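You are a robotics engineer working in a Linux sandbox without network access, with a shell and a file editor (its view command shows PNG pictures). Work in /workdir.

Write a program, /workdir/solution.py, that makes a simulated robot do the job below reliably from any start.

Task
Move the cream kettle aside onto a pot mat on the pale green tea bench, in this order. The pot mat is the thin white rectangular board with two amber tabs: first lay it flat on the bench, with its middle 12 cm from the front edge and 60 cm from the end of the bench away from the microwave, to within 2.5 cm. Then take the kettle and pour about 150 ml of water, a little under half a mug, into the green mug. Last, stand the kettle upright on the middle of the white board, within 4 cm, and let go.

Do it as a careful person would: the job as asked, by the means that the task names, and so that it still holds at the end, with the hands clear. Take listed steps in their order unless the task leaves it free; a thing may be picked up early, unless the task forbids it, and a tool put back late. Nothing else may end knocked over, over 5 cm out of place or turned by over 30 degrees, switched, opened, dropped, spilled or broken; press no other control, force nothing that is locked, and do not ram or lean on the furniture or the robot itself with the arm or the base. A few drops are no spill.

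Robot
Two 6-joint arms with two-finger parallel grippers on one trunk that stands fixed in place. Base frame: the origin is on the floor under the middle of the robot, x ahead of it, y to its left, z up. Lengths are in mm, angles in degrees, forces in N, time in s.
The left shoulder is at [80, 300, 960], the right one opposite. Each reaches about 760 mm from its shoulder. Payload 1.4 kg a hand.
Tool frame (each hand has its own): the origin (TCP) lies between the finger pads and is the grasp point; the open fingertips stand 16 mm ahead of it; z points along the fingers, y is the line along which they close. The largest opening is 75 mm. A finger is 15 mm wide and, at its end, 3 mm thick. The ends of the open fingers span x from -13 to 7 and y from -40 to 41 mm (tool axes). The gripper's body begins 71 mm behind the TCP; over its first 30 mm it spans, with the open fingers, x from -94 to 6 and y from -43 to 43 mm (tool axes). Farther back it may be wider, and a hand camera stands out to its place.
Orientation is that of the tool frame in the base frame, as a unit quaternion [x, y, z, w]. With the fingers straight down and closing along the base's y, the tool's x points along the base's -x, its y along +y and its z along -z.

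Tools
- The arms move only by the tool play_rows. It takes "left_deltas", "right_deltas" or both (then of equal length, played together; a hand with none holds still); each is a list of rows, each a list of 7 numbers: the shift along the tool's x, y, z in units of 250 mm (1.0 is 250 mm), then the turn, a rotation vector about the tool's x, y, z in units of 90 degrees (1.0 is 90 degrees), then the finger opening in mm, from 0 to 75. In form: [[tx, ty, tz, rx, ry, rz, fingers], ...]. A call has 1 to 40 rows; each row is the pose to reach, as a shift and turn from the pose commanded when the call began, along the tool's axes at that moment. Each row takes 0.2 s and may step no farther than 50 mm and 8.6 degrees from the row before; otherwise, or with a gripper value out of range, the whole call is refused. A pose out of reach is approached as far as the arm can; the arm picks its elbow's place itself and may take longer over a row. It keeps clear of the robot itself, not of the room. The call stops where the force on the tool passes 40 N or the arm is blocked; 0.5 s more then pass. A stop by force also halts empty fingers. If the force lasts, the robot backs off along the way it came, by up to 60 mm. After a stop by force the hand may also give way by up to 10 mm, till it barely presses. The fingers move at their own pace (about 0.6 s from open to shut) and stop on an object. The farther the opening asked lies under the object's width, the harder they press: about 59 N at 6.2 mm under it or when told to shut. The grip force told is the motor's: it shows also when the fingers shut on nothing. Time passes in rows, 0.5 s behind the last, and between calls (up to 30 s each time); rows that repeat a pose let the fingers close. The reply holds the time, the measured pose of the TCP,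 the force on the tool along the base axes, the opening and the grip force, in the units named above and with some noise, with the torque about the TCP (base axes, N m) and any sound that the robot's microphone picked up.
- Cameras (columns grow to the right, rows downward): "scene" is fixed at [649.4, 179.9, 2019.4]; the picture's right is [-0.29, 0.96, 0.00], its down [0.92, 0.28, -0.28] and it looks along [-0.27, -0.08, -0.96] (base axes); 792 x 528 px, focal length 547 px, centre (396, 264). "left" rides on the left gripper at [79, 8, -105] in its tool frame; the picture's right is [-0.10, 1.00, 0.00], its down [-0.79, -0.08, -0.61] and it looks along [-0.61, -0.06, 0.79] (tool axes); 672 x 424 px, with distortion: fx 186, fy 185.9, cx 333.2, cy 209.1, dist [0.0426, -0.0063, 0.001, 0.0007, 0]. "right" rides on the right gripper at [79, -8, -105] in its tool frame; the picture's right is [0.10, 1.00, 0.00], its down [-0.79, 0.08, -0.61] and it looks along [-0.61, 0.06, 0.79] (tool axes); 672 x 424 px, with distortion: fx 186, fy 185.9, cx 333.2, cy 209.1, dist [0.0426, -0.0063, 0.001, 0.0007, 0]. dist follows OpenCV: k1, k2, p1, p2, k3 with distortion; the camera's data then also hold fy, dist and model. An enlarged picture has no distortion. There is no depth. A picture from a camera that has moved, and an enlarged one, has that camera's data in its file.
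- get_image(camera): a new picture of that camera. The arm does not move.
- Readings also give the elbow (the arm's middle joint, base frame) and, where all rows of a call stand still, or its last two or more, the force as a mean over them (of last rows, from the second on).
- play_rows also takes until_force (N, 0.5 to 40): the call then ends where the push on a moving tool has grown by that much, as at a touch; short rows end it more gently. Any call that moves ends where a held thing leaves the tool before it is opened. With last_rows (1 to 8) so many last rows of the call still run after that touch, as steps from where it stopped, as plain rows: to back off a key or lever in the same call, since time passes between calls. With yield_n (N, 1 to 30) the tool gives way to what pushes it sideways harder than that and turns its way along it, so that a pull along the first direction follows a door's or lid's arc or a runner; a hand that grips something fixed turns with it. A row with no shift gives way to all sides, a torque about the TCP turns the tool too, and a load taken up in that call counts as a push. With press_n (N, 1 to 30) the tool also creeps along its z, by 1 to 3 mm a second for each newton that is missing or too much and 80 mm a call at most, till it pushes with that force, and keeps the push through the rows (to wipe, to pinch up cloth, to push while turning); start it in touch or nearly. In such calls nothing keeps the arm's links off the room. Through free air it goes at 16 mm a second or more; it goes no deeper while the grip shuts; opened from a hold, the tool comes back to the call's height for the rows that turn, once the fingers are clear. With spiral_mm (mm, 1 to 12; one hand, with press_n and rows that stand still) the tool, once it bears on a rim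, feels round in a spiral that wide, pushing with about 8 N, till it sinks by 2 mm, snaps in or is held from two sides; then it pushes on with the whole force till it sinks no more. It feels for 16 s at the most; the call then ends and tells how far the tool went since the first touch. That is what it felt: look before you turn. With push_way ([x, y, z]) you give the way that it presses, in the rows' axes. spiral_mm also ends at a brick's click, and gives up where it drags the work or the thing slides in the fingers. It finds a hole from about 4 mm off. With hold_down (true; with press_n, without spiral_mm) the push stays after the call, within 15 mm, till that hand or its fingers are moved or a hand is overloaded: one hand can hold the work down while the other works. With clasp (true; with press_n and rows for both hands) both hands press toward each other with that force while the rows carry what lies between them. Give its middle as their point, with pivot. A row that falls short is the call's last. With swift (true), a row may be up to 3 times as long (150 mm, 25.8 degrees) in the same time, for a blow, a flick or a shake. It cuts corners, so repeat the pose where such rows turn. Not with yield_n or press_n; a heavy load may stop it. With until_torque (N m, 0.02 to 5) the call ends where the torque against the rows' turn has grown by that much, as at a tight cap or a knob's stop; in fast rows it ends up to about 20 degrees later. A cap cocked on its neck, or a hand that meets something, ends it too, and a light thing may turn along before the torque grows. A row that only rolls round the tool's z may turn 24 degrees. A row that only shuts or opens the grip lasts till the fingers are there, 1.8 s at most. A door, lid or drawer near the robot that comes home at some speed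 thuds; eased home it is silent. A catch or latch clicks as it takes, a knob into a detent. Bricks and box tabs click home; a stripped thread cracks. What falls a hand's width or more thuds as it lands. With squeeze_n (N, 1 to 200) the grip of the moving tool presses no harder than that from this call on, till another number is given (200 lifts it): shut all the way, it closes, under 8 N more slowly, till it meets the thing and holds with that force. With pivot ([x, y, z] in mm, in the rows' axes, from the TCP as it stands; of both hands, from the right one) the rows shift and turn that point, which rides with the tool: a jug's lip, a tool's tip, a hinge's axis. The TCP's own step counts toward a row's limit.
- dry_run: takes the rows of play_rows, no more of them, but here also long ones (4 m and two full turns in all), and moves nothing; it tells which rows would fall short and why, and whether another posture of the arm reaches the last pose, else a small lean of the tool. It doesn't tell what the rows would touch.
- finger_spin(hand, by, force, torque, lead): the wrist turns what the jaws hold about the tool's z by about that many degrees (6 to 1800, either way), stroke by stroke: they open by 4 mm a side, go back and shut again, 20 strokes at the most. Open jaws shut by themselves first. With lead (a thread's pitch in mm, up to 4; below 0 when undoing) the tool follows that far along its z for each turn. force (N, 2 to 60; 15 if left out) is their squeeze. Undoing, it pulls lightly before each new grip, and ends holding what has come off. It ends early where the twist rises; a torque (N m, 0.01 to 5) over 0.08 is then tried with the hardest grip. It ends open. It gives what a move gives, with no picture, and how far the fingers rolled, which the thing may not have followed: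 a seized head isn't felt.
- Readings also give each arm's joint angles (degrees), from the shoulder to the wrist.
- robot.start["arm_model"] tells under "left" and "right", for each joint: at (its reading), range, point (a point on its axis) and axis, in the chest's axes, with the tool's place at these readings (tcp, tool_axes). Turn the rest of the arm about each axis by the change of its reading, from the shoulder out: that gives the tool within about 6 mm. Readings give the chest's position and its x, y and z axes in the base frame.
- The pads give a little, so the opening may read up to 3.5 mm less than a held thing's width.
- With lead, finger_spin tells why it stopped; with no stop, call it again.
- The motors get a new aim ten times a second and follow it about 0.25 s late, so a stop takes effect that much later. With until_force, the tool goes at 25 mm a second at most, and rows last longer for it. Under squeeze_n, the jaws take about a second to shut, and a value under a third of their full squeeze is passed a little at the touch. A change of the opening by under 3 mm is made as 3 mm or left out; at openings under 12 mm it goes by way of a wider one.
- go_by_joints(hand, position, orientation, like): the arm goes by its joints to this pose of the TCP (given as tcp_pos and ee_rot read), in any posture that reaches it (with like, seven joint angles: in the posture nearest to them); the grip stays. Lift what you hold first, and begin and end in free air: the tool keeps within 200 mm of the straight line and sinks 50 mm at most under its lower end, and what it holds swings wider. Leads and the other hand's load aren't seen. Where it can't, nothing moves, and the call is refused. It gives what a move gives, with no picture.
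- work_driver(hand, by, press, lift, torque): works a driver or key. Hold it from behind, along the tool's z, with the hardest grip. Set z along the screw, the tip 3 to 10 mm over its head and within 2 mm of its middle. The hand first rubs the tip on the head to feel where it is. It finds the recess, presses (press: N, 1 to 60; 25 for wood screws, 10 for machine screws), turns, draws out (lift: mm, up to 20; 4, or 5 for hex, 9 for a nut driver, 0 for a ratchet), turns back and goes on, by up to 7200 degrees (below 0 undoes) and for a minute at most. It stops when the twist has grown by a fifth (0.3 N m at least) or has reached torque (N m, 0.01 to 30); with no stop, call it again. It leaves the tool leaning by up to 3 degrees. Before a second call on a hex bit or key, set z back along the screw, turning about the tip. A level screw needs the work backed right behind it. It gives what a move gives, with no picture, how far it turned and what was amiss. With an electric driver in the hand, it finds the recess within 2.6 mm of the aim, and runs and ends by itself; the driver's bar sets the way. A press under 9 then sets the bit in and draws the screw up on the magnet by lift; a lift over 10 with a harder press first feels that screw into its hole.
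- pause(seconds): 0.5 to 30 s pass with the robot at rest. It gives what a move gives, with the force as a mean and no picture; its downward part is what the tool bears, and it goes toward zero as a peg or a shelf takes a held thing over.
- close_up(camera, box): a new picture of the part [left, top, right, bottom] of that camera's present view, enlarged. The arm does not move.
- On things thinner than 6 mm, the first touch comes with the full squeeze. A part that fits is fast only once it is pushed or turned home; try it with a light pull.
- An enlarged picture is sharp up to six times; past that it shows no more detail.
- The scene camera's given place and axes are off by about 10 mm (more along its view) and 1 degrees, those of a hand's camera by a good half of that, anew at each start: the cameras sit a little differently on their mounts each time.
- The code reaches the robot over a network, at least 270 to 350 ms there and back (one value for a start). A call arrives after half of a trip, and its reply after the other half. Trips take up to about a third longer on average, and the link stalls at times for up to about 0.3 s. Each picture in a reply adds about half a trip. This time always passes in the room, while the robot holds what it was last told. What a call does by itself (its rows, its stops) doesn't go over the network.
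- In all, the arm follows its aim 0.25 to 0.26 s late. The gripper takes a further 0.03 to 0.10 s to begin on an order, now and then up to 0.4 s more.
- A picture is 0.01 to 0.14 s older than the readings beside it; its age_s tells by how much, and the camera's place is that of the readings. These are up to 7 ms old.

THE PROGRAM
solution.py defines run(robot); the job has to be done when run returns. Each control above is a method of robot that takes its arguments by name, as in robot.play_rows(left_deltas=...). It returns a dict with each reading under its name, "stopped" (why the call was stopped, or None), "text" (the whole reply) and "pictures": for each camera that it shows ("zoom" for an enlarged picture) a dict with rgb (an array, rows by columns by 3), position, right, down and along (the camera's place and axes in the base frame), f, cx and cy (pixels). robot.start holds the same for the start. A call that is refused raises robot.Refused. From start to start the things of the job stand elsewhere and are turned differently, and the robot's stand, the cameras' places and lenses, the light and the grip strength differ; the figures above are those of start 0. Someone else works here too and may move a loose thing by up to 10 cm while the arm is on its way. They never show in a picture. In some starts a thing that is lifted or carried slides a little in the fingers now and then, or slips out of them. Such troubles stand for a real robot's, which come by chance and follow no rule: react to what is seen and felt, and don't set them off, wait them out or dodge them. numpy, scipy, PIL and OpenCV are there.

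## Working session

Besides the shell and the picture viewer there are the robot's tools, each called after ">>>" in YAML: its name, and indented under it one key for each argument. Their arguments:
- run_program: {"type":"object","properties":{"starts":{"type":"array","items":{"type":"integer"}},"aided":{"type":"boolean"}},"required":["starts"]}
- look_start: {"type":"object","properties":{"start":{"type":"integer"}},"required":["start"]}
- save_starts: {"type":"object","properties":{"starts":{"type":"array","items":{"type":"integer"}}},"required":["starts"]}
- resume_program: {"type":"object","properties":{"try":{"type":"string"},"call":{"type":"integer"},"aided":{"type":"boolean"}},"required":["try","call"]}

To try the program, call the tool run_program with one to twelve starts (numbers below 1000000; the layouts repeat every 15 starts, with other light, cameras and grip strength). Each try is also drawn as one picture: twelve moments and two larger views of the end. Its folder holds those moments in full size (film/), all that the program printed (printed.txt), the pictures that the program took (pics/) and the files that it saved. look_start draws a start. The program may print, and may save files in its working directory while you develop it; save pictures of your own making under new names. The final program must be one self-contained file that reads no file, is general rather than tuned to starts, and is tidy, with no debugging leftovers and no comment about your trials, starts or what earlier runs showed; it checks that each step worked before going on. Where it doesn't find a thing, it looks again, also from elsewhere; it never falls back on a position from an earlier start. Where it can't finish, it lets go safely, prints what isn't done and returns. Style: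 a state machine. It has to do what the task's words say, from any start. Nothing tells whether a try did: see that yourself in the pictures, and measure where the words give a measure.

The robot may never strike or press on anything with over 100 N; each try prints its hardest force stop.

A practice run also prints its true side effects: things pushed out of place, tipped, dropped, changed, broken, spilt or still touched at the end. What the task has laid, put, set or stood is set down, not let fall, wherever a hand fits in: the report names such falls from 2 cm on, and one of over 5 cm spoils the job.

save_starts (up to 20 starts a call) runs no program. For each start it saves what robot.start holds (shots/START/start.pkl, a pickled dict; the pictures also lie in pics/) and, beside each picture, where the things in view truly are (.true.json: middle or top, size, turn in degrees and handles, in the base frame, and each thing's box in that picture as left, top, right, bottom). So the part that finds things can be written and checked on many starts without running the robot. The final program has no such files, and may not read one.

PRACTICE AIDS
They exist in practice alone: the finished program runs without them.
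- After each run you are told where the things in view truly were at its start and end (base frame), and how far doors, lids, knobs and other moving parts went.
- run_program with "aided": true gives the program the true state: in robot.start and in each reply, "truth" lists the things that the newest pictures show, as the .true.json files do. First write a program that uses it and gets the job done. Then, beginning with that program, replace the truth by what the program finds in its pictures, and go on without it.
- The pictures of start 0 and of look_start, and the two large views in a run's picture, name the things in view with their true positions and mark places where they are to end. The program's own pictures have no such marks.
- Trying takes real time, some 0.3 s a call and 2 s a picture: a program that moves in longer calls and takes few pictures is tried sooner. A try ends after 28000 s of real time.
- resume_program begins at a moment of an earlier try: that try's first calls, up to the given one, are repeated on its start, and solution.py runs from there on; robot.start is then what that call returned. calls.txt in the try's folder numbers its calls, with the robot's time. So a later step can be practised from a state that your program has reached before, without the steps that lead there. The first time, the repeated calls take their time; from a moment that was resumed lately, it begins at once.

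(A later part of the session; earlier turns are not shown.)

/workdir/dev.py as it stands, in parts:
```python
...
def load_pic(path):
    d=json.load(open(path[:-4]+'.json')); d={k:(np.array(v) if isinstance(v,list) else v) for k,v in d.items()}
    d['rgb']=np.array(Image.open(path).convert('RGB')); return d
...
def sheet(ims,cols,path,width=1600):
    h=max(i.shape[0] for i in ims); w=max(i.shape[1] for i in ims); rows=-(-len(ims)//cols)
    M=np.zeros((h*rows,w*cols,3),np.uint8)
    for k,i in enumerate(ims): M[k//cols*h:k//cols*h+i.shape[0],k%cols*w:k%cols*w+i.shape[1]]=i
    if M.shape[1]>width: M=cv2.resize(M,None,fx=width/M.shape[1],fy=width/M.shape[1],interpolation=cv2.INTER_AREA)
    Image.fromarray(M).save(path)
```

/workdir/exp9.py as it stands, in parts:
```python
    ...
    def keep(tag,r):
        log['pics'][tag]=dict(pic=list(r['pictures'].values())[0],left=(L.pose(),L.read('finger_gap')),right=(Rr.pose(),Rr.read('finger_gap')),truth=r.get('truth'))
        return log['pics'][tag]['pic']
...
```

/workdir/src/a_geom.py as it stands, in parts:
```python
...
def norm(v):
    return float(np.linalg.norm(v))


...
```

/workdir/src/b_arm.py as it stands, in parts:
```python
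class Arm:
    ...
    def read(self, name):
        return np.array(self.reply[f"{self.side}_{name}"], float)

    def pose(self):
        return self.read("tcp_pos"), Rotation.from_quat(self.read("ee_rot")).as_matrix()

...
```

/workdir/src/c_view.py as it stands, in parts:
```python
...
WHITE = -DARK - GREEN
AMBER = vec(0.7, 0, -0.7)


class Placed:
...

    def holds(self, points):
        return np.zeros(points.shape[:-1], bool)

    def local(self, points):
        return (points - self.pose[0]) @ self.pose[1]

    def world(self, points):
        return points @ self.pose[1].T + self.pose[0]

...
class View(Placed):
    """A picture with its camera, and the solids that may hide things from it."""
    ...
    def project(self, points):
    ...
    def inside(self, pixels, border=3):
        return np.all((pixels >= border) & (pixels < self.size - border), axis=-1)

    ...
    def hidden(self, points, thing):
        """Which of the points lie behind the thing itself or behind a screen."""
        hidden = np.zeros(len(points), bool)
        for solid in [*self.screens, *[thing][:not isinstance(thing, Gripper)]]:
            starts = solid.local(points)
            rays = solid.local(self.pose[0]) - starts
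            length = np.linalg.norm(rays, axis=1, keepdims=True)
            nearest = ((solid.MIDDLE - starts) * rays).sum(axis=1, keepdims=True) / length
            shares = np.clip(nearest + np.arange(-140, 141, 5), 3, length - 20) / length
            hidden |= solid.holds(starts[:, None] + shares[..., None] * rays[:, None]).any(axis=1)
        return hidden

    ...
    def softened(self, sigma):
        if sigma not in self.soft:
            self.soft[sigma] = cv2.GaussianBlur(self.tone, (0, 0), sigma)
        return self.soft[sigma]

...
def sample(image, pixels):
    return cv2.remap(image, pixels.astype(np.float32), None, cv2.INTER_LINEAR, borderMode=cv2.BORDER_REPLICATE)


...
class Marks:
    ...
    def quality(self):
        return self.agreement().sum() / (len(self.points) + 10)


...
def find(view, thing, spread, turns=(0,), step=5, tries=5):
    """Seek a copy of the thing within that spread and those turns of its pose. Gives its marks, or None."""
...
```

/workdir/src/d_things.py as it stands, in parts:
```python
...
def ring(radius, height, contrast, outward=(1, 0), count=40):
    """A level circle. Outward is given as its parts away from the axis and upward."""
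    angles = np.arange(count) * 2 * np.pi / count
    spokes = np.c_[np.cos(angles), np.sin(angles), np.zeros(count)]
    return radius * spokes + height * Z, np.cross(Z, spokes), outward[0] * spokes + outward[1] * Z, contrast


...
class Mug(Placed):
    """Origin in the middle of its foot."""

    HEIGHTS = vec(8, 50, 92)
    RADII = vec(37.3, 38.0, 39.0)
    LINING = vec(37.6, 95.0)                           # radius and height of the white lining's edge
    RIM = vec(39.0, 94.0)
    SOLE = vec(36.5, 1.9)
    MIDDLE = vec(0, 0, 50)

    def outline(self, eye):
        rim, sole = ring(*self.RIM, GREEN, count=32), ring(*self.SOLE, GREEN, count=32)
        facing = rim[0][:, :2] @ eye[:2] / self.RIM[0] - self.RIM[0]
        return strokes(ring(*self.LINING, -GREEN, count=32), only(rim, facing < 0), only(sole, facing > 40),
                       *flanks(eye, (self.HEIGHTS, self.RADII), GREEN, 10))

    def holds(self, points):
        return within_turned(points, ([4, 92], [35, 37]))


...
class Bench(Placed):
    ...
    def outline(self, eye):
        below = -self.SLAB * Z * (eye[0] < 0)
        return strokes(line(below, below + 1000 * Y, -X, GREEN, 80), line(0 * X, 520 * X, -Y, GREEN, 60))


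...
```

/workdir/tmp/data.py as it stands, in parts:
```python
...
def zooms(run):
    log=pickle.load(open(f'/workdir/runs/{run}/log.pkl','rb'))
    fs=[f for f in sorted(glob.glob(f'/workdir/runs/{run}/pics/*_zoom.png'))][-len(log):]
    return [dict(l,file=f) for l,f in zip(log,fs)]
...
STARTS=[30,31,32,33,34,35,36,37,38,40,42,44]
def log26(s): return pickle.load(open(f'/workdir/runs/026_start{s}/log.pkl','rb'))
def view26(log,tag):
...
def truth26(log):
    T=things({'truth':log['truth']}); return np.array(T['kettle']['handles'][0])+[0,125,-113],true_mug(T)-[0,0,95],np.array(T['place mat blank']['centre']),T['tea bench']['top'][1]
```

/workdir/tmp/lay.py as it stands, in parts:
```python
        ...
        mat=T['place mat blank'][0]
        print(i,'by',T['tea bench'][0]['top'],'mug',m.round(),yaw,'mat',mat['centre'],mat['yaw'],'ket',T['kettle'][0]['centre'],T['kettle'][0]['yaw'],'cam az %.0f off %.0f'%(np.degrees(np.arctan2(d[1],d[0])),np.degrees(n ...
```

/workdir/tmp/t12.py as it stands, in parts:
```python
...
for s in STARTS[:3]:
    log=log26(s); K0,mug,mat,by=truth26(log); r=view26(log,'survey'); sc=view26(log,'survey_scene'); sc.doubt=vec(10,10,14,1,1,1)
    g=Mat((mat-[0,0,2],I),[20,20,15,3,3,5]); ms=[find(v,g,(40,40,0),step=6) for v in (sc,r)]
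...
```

View /workdir/tmp/m.png

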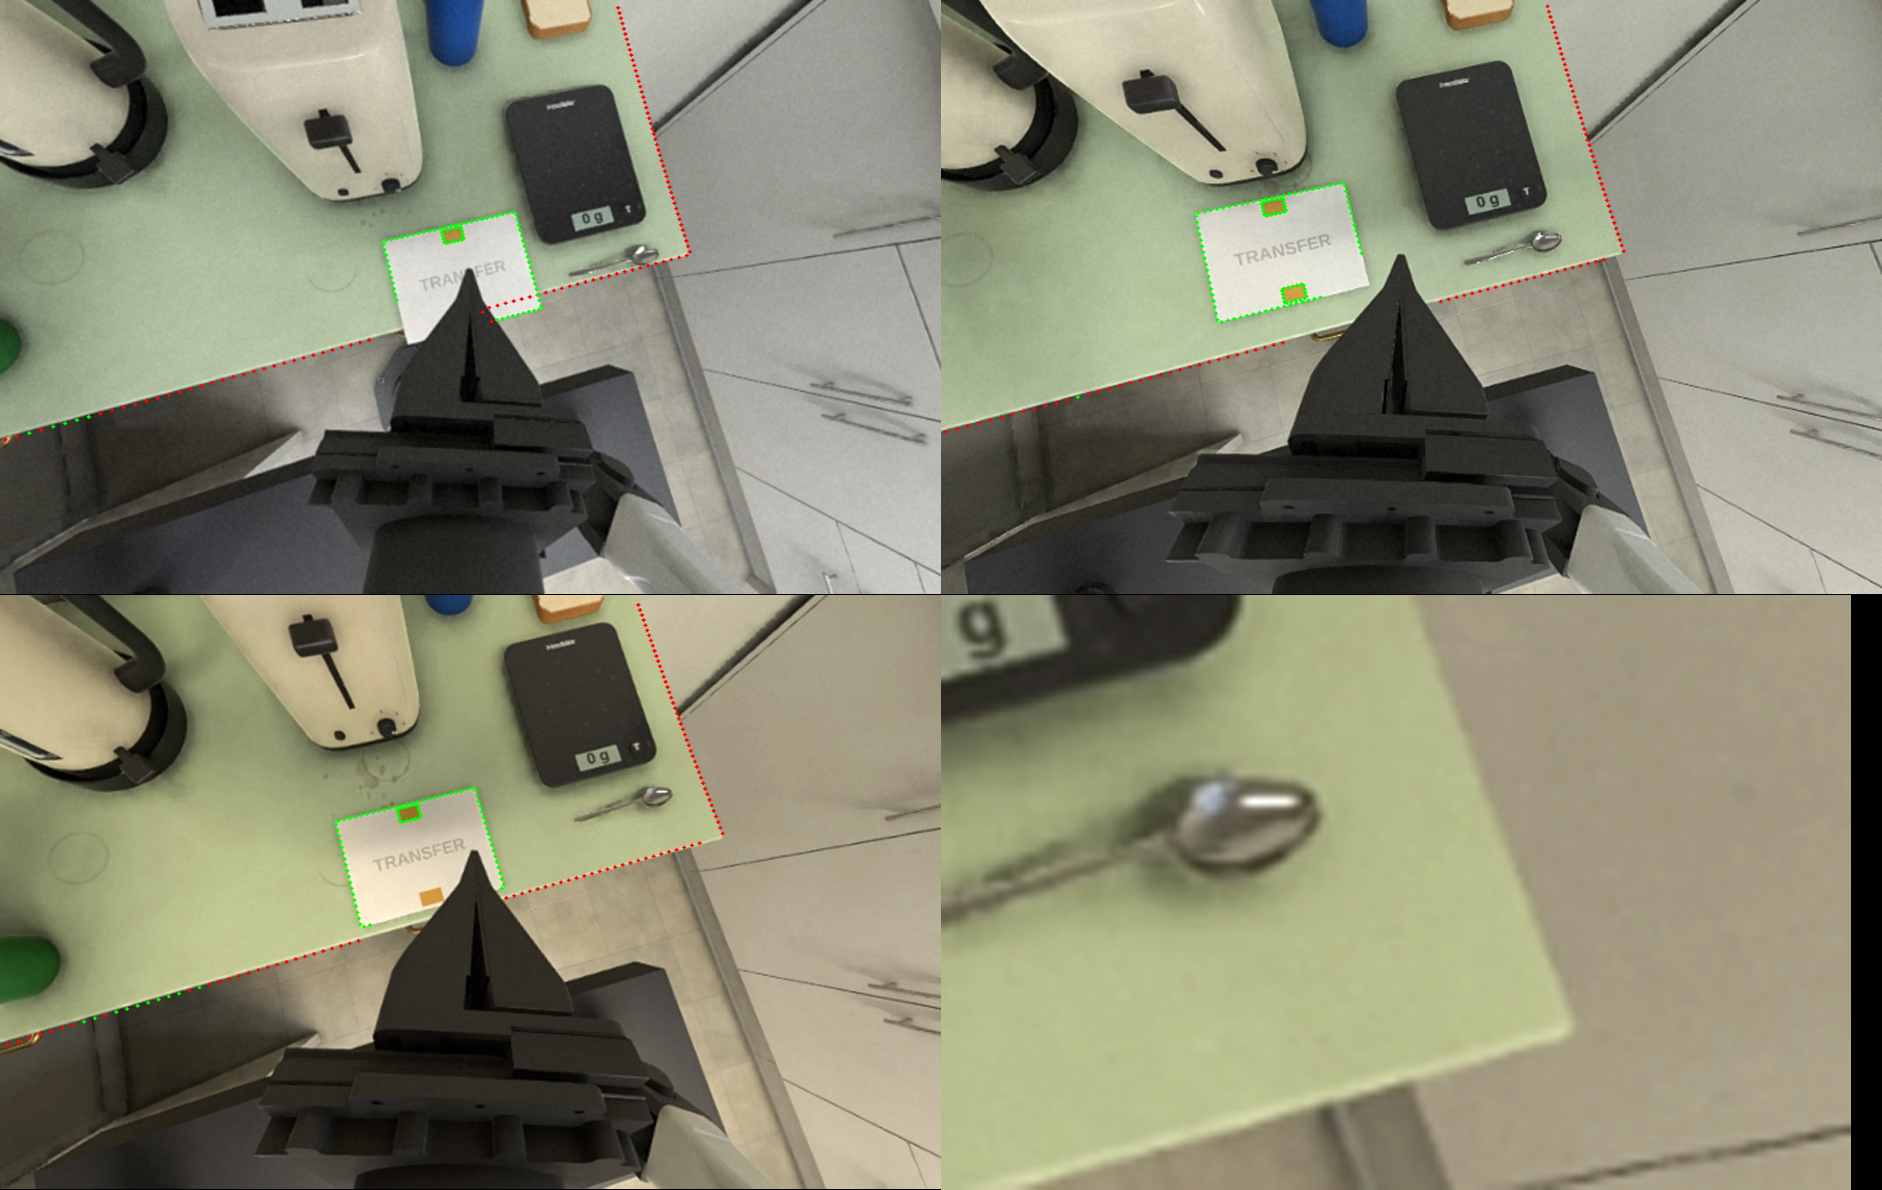

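```bash
cd /workdir && sed -i 's/-X, GREEN, 80), line(0 \* X, 520 \* X, -Y, GREEN, 60))/-X, 3 * GREEN, 80), line(0 * X, 520 * X, -Y, 3 * GREEN, 60))/' src/d_things.py && sed -i 's/Pool(4)/Pool(2)/' tmp/t11.py && cd tmp && time OMP_NUM_THREADS=1 OPENBLAS_NUM_THREADS=1 python3 t11.py
```

```text
2
30 mat 0.00/122 0.00/85 bench 0.01/108 fused ['0.90/121', '0.80/86', '0.64/107', '0.51/63'] rel [ 3.2 -5.6] [ 2.1 -2.2] abs [-17.6  -7.6] r [ 1.7 -0.7 -1.4 -5.8  4.8  1.6]
    mug 0.53/84 [-14.1  -4.8   2.3] kettle 0.70/173 [-13.8 -12.3   9.7] [0.3 0.4 0. ] t 6.5 7.3 7.6 9.8
31 mat 0.39/120 0.00/119 bench 0.69/102 fused ['0.87/121', '0.88/110', '0.72/103', '0.60/122'] rel [4.8 0.1] [ 4.8 -0. ] abs [-1.5 -7.9] r [ 1.9 -0.8 -0.6 -3.3  2.8  1.3]
    mug -- None kettle 0.76/210 [  0.5 -12.3   8.7] [ 0.4 -0.1 -0.5] t 6.8 7.6 7.8 10.3
32 mat 0.49/107 0.00/88 bench 0.38/107 fused ['0.85/114', '0.85/84', '0.70/107', '0.65/100'] rel [ 2.8 -0.1] [4.2 2.4] abs [-5. -9.] r [ 1.5 -2.5 -0.8 -3.8  2.4  0.3]
    mug -- None kettle 0.79/210 [-6.4 -8.   4.6] [-0.1  0.1 -0. ] t 7.1 7.9 8.2 10.4
33 mat 0.01/122 0.02/99 bench 0.31/119 fused ['0.87/122', '0.81/104', '0.62/119', '0.62/91'] rel [ 4.2 -4.3] [3.5 3.8] abs [  4.  -13.4] r [-3.   2.3  8.4 -3.1 -1.   2.2]
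    mug 0.53/83 [  9.  -14.6   6.7] kettle 0.79/170 [  6.6 -16.3  13.2] [-0.3  0.1 -0.1] t 7.1 8.0 8.3 10.6
34 mat 0.00/113 0.00/106 bench 0.49/105 fused ['0.88/115', '0.87/101', '0.64/104', '0.51/65'] rel [4.2 0.2] [3.8 1.4] abs [-10.8   1.8] r [-0.5 -0.2 -3.4 -1.6  3.8  0.1]
    mug -- None kettle 0.69/173 [-11.6   3.    6.1] [0.6 0.9 0.3] t 7.2 8.1 8.4 10.8
35 mat 0.01/122 0.02/113 bench 0.56/102 fused ['0.90/122', '0.87/109', '0.68/102', '0.70/130'] rel [ 5.1 -0.9] [4.2 1.2] abs [-7.6 -1.9] r [-0.7  2.  -3.5 -2.1  3.5  0.9]
    mug -- None kettle 0.66/159 [-2.6 -3.5 20.8] [ 0.4  0.1 -0.4] t 7.3 8.2 8.4 10.8
36 mat 0.30/117 0.03/91 bench 0.31/105 fused ['0.87/116', '0.86/96', '0.71/106', '0.67/65'] rel [ 4.4 -3.3] [4.2 0.3] abs [-6.9 -4.3] r [-0.3  1.5  2.1 -3.7  1.3  0.7]
    mug -- None kettle 0.73/209 [-5.6 -6.   4.4] [ 0.3  0.4 -0.1] t 7.0 7.9 8.1 10.5
37 mat 0.09/122 0.62/82 bench 0.07/114 fused ['0.89/122', '0.85/81', '0.69/114', '0.50/95'] rel [ 4.6 -3.8] [3.6 2.7] abs [ 5.5 -6.1] r [-1.1  1.3  9.8 -0.8  0.2  2. ]
    mug -- None kettle 0.69/170 [-0.  -3.3 12.6] [-0.4 -0.3  1. ] t 7.2 8.1 8.4 10.7
38 mat 0.03/122 0.01/122 bench 0.42/113 fused ['0.89/122', '0.86/122', '0.71/112', '0.74/128'] rel [ 4.6 -1.8] [4.1 0.7] abs [-3.3  1.4] r [-0.3  0.9  2.6 -1.2  1.8 -0.1]
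    mug -- None kettle 0.68/167 [-3.5  2.2 16.7] [ 0.3  0.4 -0.2] t 7.1 8.0 8.2 10.3
40 mat 0.00/122 0.02/121 bench 0.37/119 fused ['0.88/122', '0.85/122', '0.67/119', '0.55/43'] rel [ 5.1 -5.3] [ 5.  -3.8] abs [  6.1 -14.8] r [-1.9 -0.1  9.  -3.  -0.8  0.6]
    mug 0.51/83 [  9.9 -12.4  -0.1] kettle 0.66/173 [  7.4 -19.7   8.5] [-0.6 -0.6 -0.7] t 6.2 7.1 7.3 9.6
42 mat 0.00/120 0.00/75 bench 0.09/114 fused ['0.90/119', '0.86/80', '0.69/114', '0.44/53'] rel [ 4.3 -8.2] [ 3.6 -8.7] abs [-9.6 -1.2] r [ 1.5 -0.7  3.8 -4.4  2.5  0.5]
    mug 0.55/83 [-8.9 -2.3 11.3] kettle 0.69/173 [-9.  -3.5 12.9] [ 0.2 -0.1 -0.2] t 6.7 7.5 7.8 10.2
44 mat 0.04/122 0.08/96 bench 0.44/107 fused ['0.90/122', '0.84/93', '0.64/107', '0.53/64'] rel [4.1 0.6] [3.8 2.1] abs [ 5.2 -4.6] r [-1.3  0.4  4.6  0.4  1.2  0.7]
    mug -- None kettle 0.70/171 [ 1.4 -3.6 14.5] [ 0.3 -0.4  0.7] t 6.7 7.5 7.8 10.1
real	1m3.169s
user	2m2.959s
sys	0m0.493s
```

```bash
cd /workdir && python3 - <<'EOF'
s=open('src/d_things.py').read()
s=s.replace("ring(*self.RIM, GREEN, count=32), ring(*self.SOLE, GREEN, count=32)","ring(*self.RIM, 2 * GREEN, count=32), ring(*self.SOLE, 2 * GREEN, count=32)").replace("ring(*self.LINING, -GREEN, count=32)","ring(*self.LINING, -2 * GREEN, count=32)").replace("(self.HEIGHTS, self.RADII), GREEN, 10)","(self.HEIGHTS, self.RADII), 2 * GREEN, 10)")
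open('src/d_things.py','w').write(s)
EOF
cat > tmp/t13.py <<'EOF'
from calib import *
ims=[]; keep=[]
for run in ('019_start1','019_start2','019_start13'):
  for cam in ('right','scene'):
    for z in zooms(run):
        if z['tag'].startswith('look') and z['cam']==cam:
            v=View(load_pic(z['file']),(10,1)); m=find(v,Mug((z['mug']-[0,0,95],np.eye(3)),[25,25,25,3,3,0]),(40,40,0))
            if m is None: print(run,cam,z['tag'],'none'); ims.append(np.zeros((200,300,3),np.uint8)); continue
            M=m.thing; eye=M.local(v.pose[0]); a0=np.arctan2(eye[1],eye[0])+np.pi
            a=a0+np.radians(np.linspace(-100,100,300)); h=np.linspace(97,-3,200)
            P=np.stack([34.3*np.cos(a)[None]+0*h[:,None],34.3*np.sin(a)[None]+0*h[:,None],h[:,None]+0*a[None]],-1)
            im=np.exp(sample(v.tone,v.project(M.world(P))))-15
            c=P+(eye-P)*((95-P[...,2:])/(eye[2]-P[...,2:])); vis=np.hypot(c[...,0],c[...,1])<35
            im=np.clip(im*150/im[vis].mean(),0,255)*np.where(vis,1,.5)[...,None]; ims.append(im.astype(np.uint8)); keep.append((run,cam,z['tag'],v,M))
            print(round(m.quality(),2),end=' ')
sheet(ims,6,'/workdir/tmp/m.png',2000); pickle.dump([(a,b,c,z.pose) for a,b,c,v,z in keep],open('/workdir/tmp/mugs.pkl','wb'))
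EOF
cd tmp; time OMP_NUM_THREADS=1 OPENBLAS_NUM_THREADS=1 python3 t13.py
```

```text
0.77 0.77 0.77 0.77 0.77 0.77 0.82 0.82 0.83 0.83 0.83 0.83 0.78 0.79 0.78 0.79 0.78 0.78 0.64 0.64 0.65 0.64 0.64 0.64 0.8 0.79 0.78 0.81 0.79 0.8 0.68 0.84 0.77 0.82 0.81 0.82 
real	0m6.043s
user	0m5.578s
sys	0m0.330s
```

View /workdir/tmp/m.png

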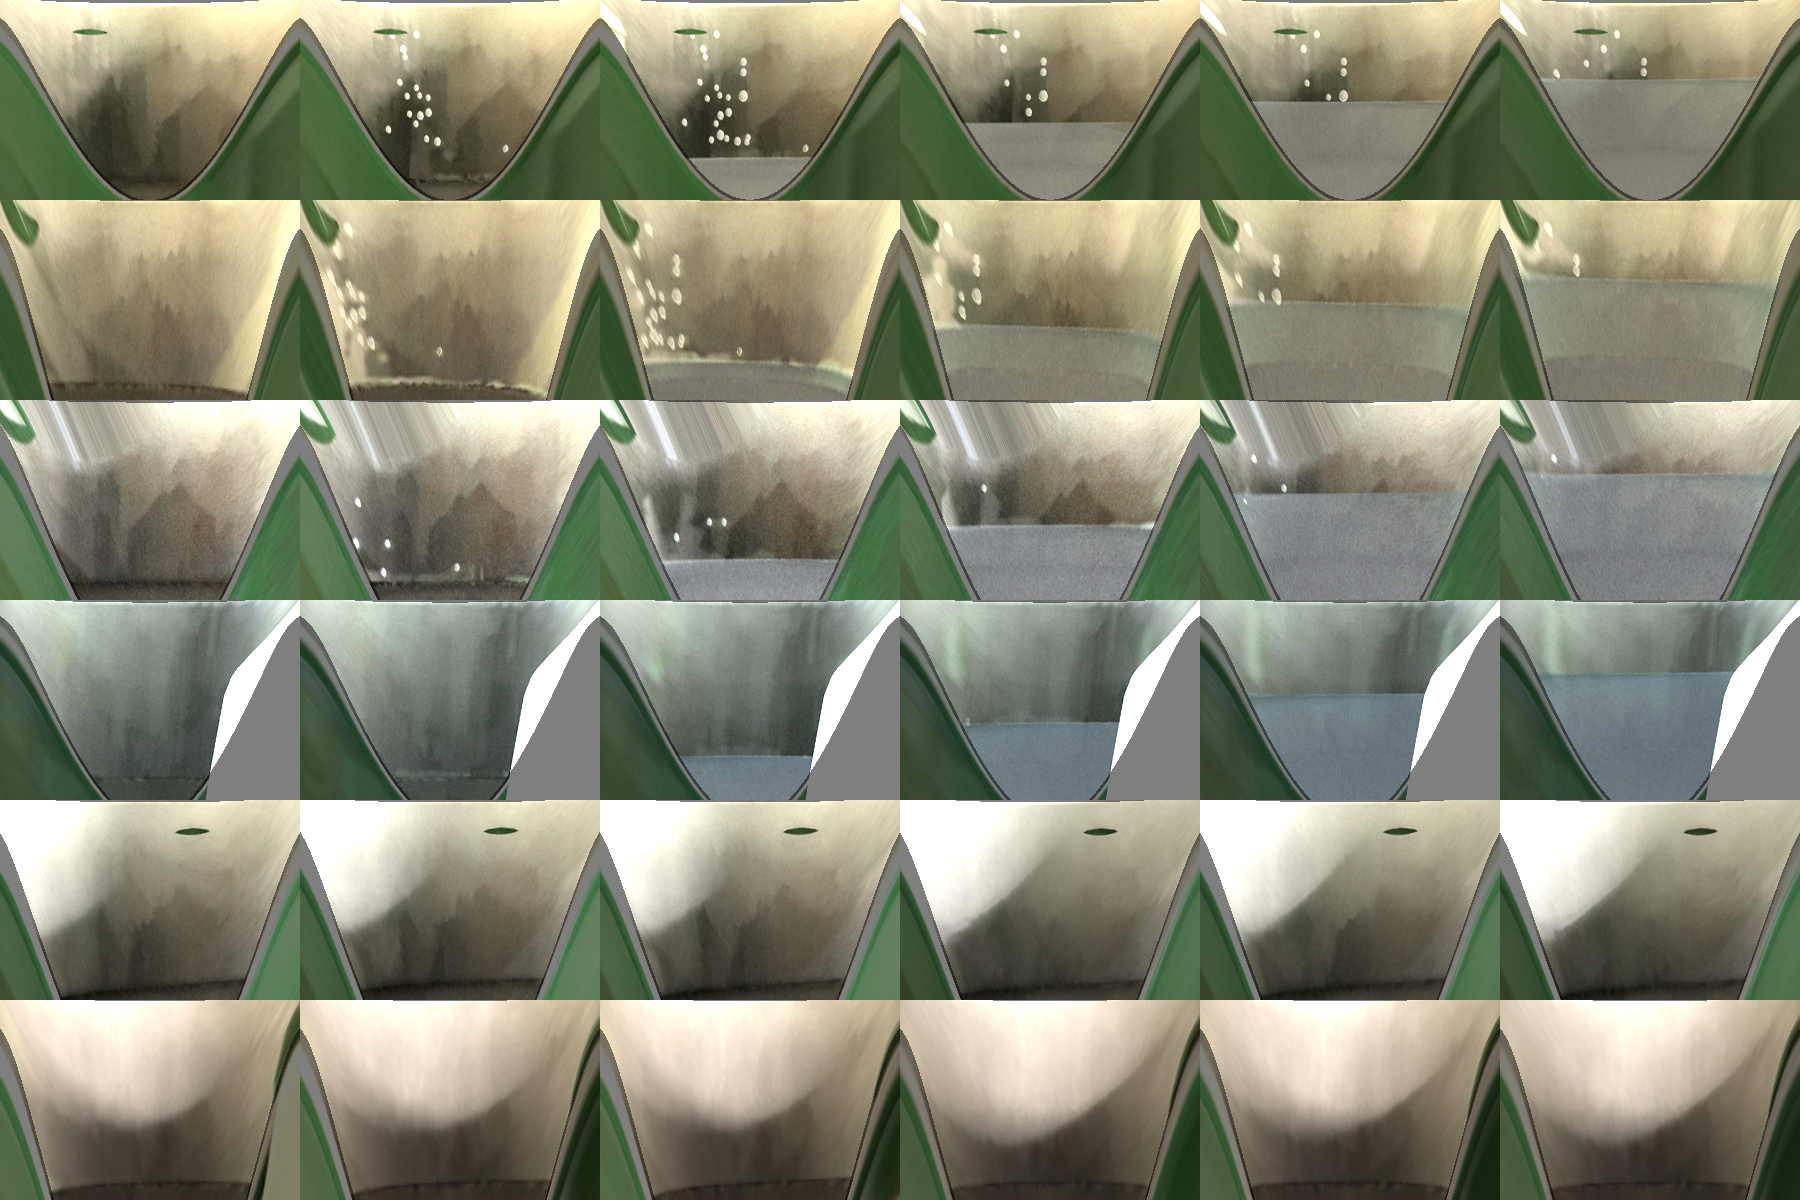

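```bash
cd /workdir && cat runs/019_start13/printed.txt | cut -c1-170 | head -30; grep tilt runs/019_start1/printed.txt | grep -v look | cut -c1-150; grep tilt runs/019_start2/printed.txt | grep -v look| cut -c1-150; cat exp3.py | head -12
```

```text
23.7 carried -60 d [-17.5  12.2  24.7] rot [-15.2  39.6 -44.6] z 1044.0 gap 22.1 57.8 
!! view [  34.    29.7   42.5   29.4   25.9 -109.3] el 58 off 80 dist 393 clr 66 low 1144 u [1.2 1.1 1.1 0.6 0.8 1.  1.1] v [-0.2 -0.2 -0.  -0.  -0.2  0.2  0.4] hid 0.00 
   >> 41.5 ['the left forearm leant on something, up to 24 N']
41.5 ready tilt 55.6 lip [-24.4   6.9  35.5] err [ -3.   3. -18.] slip [ 6.  3. -1.] [ 6. -5. -1.]
46.4 72 tilt 61.4 lip [-33.7  19.1  23.5] err [ -6.   6. -18.] slip [-2. -5. -2.] [ 11. -11.   1.]
   >> 49.1 ['stops so far: 1', 'stopped in row 4 (left hand): the arm was blocked; the commanded pose is now the measured one']
   >> 51.0 ['stops so far: 1']
51.0 look tilt 49.3 lip [-95.5   3.1  48.7] err [ -4.   6. -11.] slip [-2. -2. -4.] [ 10. -11.   0.]
   >> 53.9 ['stops so far: 1']
   >> 56.2 ['stops so far: 1']
56.2 76 tilt 63.6 lip [-39.9  28.4  36.4] err [-4. 10. -6.] slip [-2. -6. -3.] [ 13. -14.   2.]
   >> 59.0 ['stops so far: 2', 'stopped in row 4 (left hand): the arm was blocked; the commanded pose is now the measured one']
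   >> 60.9 ['stops so far: 2']
60.9 look tilt 49.9 lip [-93.4  -0.2  50.5] err [-4.  5. -8.] slip [ 0.  0. -3.] [ 8. -9.  1.]
   >> 63.9 ['stops so far: 2']
   >> 66.2 ['stops so far: 2']
66.2 79 tilt 66.8 lip [-45.1  30.   43.4] err [-4. 13.  2.] slip [ 1. -5. -4.] [ 12. -14.   3.]
   >> 69.0 ['stops so far: 3', 'stopped in row 4 (left hand): the arm was blocked; the commanded pose is now the measured one']
   >> 71.1 ['stops so far: 3']
71.1 look tilt 49.2 lip [-94.8   3.8  60.7] err [ 0.  5. -0.] slip [ 2.  1. -4.] [ 8. -9.  3.]
   >> 74.3 ['stops so far: 3']
   >> 76.6 ['stops so far: 3']
76.6 82 tilt 68.9 lip [-48.2  30.4  56.7] err [-6. 12. 14.] slip [ 2. -4. -4.] [ 12. -14.   5.]
   >> 79.4 ['stops so far: 4', 'stopped in row 4 (left hand): the arm was blocked; the commanded pose is now the measured one']
   >> 82.1 ['stops so far: 5', 'stopped in row 6 (left hand): the arm was blocked; the commanded pose is now the measured one']
82.1 look tilt 53.7 lip [-134.2  -20.6  -21.1] err [0. 0. 0.] slip [ 4.  1. -3.] [  8. -10.   3.]
   >> 85.9 ['stops so far: 5']
   >> 88.2 ['stops so far: 5']
88.2 84 tilt 70.2 lip [-66.6  37.2 133.3] err [-20.  35.  89.] slip [ 5. -3. -6.] [ 14. -16.   8.]
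   >> 91.0 ['stops so far: 6', 'stopped in row 4 (left hand): the arm was blocked; the commanded pose is now the measured one']
40.0 ready tilt 61.6 lip [ 2.3 -4.1 40.1] err [-0.  1.  5.] slip [0. 1. 1.] [ 0.  0. -0.]
44.0 72 tilt 72.1 lip [ 2.9 -7.  23.7] err [-1. -1.  2.] slip [ 0. -0.  1.] [ 0.  0. -0.]
52.2 76 tilt 76.2 lip [ 1.9 -8.6 23.1] err [-1. -2.  2.] slip [-0. -0.  1.] [ 1.  0. -0.]
60.9 79 tilt 79.9 lip [ 2.2 -9.9 21.4] err [-1. -2.  1.] slip [-0.  0.  0.] [ 0.  0. -0.]
69.7 82 tilt 82.6 lip [ 1.6 -9.9 24.1] err [-3. -1.  4.] slip [-1. -0.  1.] [ 0.  0. -0.]
78.4 84 tilt 84.3 lip [  8.5 -11.1  27.1] err [-3. -2.  6.] slip [1. 1. 2.] [ 0.  3. -2.]
87.5 86 tilt 86.5 lip [  8.3 -10.1  28.5] err [-3. -1.  7.] slip [2. 1. 1.] [ 0.  2. -2.]
41.2 ready tilt 61.4 lip [ 1.9 -0.7 41.5] err [1. 1. 5.] slip [-0.  0. -2.] [ 0. -0.  0.]
45.8 72 tilt 71.9 lip [ 2.1 -2.6 24.1] err [1. 0. 2.] slip [ 0. -0. -1.] [ 0.  1. -0.]
54.7 76 tilt 76.0 lip [ 3.1 -2.  25.7] err [1. 1. 4.] slip [-0.  0. -1.] [0. 0. 0.]
63.8 79 tilt 79.6 lip [ 0.9 -3.2 24.1] err [1. 2. 3.] slip [ 1.  0. -1.] [ 0.  1. -0.]
72.8 82 tilt 82.6 lip [ 0.1 -4.7 23. ] err [0. 1. 2.] slip [ 1.  0. -1.] [0. 1. 0.]
81.9 84 tilt 84.7 lip [ 0.  -4.5 27.4] err [0. 0. 5.] slip [ 0.  1. -2.] [0. 0. 0.]
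91.5 86 tilt 86.6 lip [-2.3 -4.4 27.1] err [-2.  2.  5.] slip [ 1.  1. -2.] [0. 1. 0.]
import sys; sys.path.insert(0,'/workdir')
from dev import *
DEPTH=4; UP=10
def slip(r,L,g,Rg,tag):
    try: K,Rk=true_k(r)
    except KeyError: print(tag,'no truth',list(things(r))); return
    p,R=L.pose()
    print(L.reply['time_s'],tag,'d',Rk.T@(p-K)-g,'rot',rotvec(Rg@(Rk.T@R).T),'z',K[2].round(),'gap',L.read('finger_gap'),L.read('grip_force'),L.reply['stopped'] or '')
def run(robot):
    s=robot.start; T=things(s)
    L=Arm(robot,'left')
    h0=np.array(T['kettle']['handles'][0]); K0=h0+[0,125,-113]
```

```bash
cd /workdir && cat >> src/d_things.py <<'EOF'


def water_line(view, mug):
    """For each height in the mug, how much bluer its far wall is just below it than just above; NaN where out of sight."""
    eye = mug.local(view.pose[0])
    angles = np.arctan2(eye[1], eye[0]) + np.radians(np.linspace(120, 240, 41))
    wall = Mug.BORE * np.c_[np.cos(angles), np.sin(angles), 0 * angles] + Mug.LEVELS[:, None, None] * Z
    mouth = wall + (eye - wall) * (Mug.LINING[1] - wall[..., 2:]) / (eye[2] - wall[..., 2:])
    pixels = view.project(mug.world(wall))
    seen = (np.hypot(mouth[..., 0], mouth[..., 1]) < Mug.BORE + 0.5) & view.inside(pixels)
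    seen[seen] = ~view.hidden(mug.world(wall[seen]), None)
    blue = np.where(seen, sample(view.softened(1.0), pixels) @ BLUE, np.nan)
    below = sum(np.roll(blue, k, axis=0) for k in (1, 2, 3, 4, 5, 6))
    steps = (below - np.roll(below, -7, axis=0)) / 6
    steps[:6] = steps[-6:] = np.nan
    return np.array([np.nanmedian(row) if np.isfinite(row).sum() >= 10 else np.nan for row in steps])
EOF
python3 - <<'EOF'
s=open('src/d_things.py').read()
s=s.replace("    MIDDLE = vec(0, 0, 50)\n","    MIDDLE = vec(0, 0, 50)\n    BORE, FLOOR = 33.8, 5.5\n    LEVELS = np.arange(1, 92, 0.5)\n    LEAST_QUALITY = 0.42\n")
open('src/d_things.py','w').write(s)
s=open('src/c_view.py').read()
s=s.replace("AMBER = vec(0.7, 0, -0.7)\n","AMBER = vec(0.7, 0, -0.7)\nBLUE = vec(-0.8, -0.2, 1)\n")
s=s.replace('''        """Which of the points lie behind the thing itself or behind a screen."""
        hidden = np.zeros(len(points), bool)
        for solid in [*self.screens, *[thing][:not isinstance(thing, Gripper)]]:''','''        """Which of the points lie behind a screen or behind the thing itself."""
        hidden = np.zeros(len(points), bool)
        for solid in self.screens + [thing] * isinstance(thing, (Kettle, Mug)):''').replace('''
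    def holds(self, points):
        return np.zeros(points.shape[:-1], bool)
''','')
open('src/c_view.py','w').write(s)
EOF
cat > tmp/t14.py <<'EOF'
from calib import *
def rep(v,M):
    w=water_line(v,M); ok=np.isfinite(w)
    if not ok.any(): return 'blind'
    i=np.nanargmax(w); o=np.where(ok&(np.abs(Mug.LEVELS-Mug.LEVELS[i])>6),w,-1).max()
    return f'{Mug.LEVELS[i]:.1f}:{w[i]:.3f}/{o:.3f}'
for run in ('019_start1','019_start2','019_start13'):
  for cam in ('right','scene'):
    out=[]
    for z in zooms(run):
        if z['tag'].startswith('look') and z['cam']==cam:
            v=View(load_pic(z['file']),(10,1)); m=find(v,Mug((z['mug']-[0,0,95],np.eye(3)),[25,25,25,3,3,0]),(40,40,0)); out.append(rep(v,m.thing))
    print(run,cam,*out)
for s in STARTS:
    log=log26(s); K0,mug,_,_=truth26(log); v=view26(log,'mug'); m=find(v,Mug((mug,np.eye(3)),[25,25,15,1,1,0]),(40,40,0))
    sc=view26(log,'survey_scene'); Mug.LEAST_QUALITY=0; u=find(sc,Mug((vec(480,280,900),np.eye(3)),[20,20,8,1,1,0]),(200,280,0)); f=find(sc,Mug((vec(560,mug[1]-400,900),np.eye(3)),[20,20,8,1,1,0]),(280,280,0)); Mug.LEAST_QUALITY=.42
    e=v.pose[0]-mug
    print(s,m and (round(m.quality(),2),rep(v,m.thing)),'off %.0f'%np.degrees(np.arctan2(norm(e[:2]),e[2])),'wide %.2f'%u.quality(),(u.thing.pose[0]-mug).round(),'false %.2f'%f.quality())
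EOF
cd tmp; time OMP_NUM_THREADS=1 OPENBLAS_NUM_THREADS=1 python3 t14.py
```

```text
019_start1 right 34.5:0.010/0.007 11.0:0.019/0.009 19.0:0.099/0.010 36.5:0.125/0.004 47.0:0.135/0.003 58.0:0.133/0.005
019_start1 scene 47.5:0.006/0.005 9.0:0.010/0.007 18.0:0.078/0.009 35.0:0.105/0.006 47.5:0.121/0.004 58.5:0.120/0.005
019_start2 right 24.5:0.013/0.012 12.5:0.015/0.009 18.5:0.115/0.010 35.5:0.144/0.005 52.0:0.147/0.007 61.0:0.144/0.007
019_start2 scene 17.5:0.006/0.006 14.0:0.007/0.006 19.5:0.112/0.009 36.5:0.119/0.005 50.5:0.129/0.006 61.5:0.128/0.006
019_start13 right 17.0:0.005/0.004 4.0:0.008/0.008 11.5:0.007/0.006 21.5:0.004/0.004 12.5:0.006/0.004 11.0:0.006/0.005
019_start13 scene 13.0:0.002/0.001 13.5:0.003/0.001 13.5:0.003/0.003 11.0:0.004/0.003 13.5:0.003/0.002 16.5:0.004/0.001
30 (np.float64(0.82), '17.5:0.005/0.004') off 31 wide 0.63 [  3. -15.   3.] false 0.36
31 (np.float64(0.81), '10.5:0.006/0.005') off 27 wide 0.23 [-109. -100.    0.] false 0.21
32 (np.float64(0.8), '13.5:0.003/0.002') off 12 wide 0.22 [ 242. -194.    1.] false 0.21
33 (np.float64(0.81), '4.5:0.015/0.006') off 24 wide 0.63 [ 3. -5.  8.] false 0.20
34 (np.float64(0.79), '4.0:0.010/0.007') off 13 wide 0.52 [-19.   2.   8.] false 0.16
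35 (np.float64(0.83), '30.5:0.008/0.006') off 16 wide 0.57 [-17.   3.  13.] false 0.26
36 (np.float64(0.8), '19.5:0.008/0.004') off 26 wide 0.54 [-9.  8. 14.] false 0.19
37 (np.float64(0.78), '28.0:0.010/0.006') off 18 wide 0.56 [ 3. -1.  7.] false 0.21
38 (np.float64(0.86), '4.0:0.003/0.002') off 4 wide 0.14 [-63. 195.   3.] false 0.17
40 (np.float64(0.76), '39.5:0.007/0.006') off 30 wide 0.61 [ -8. -32.  -6.] false 0.26
42 (np.float64(0.8), '4.0:0.005/0.004') off 17 wide 0.65 [  9. -10.  22.] false 0.23
44 (np.float64(0.81), '20.0:0.007/0.006') off 22 wide 0.59 [-7. -4. -5.] false 0.26
real	0m13.398s
user	0m12.714s
sys	0m0.305s
```

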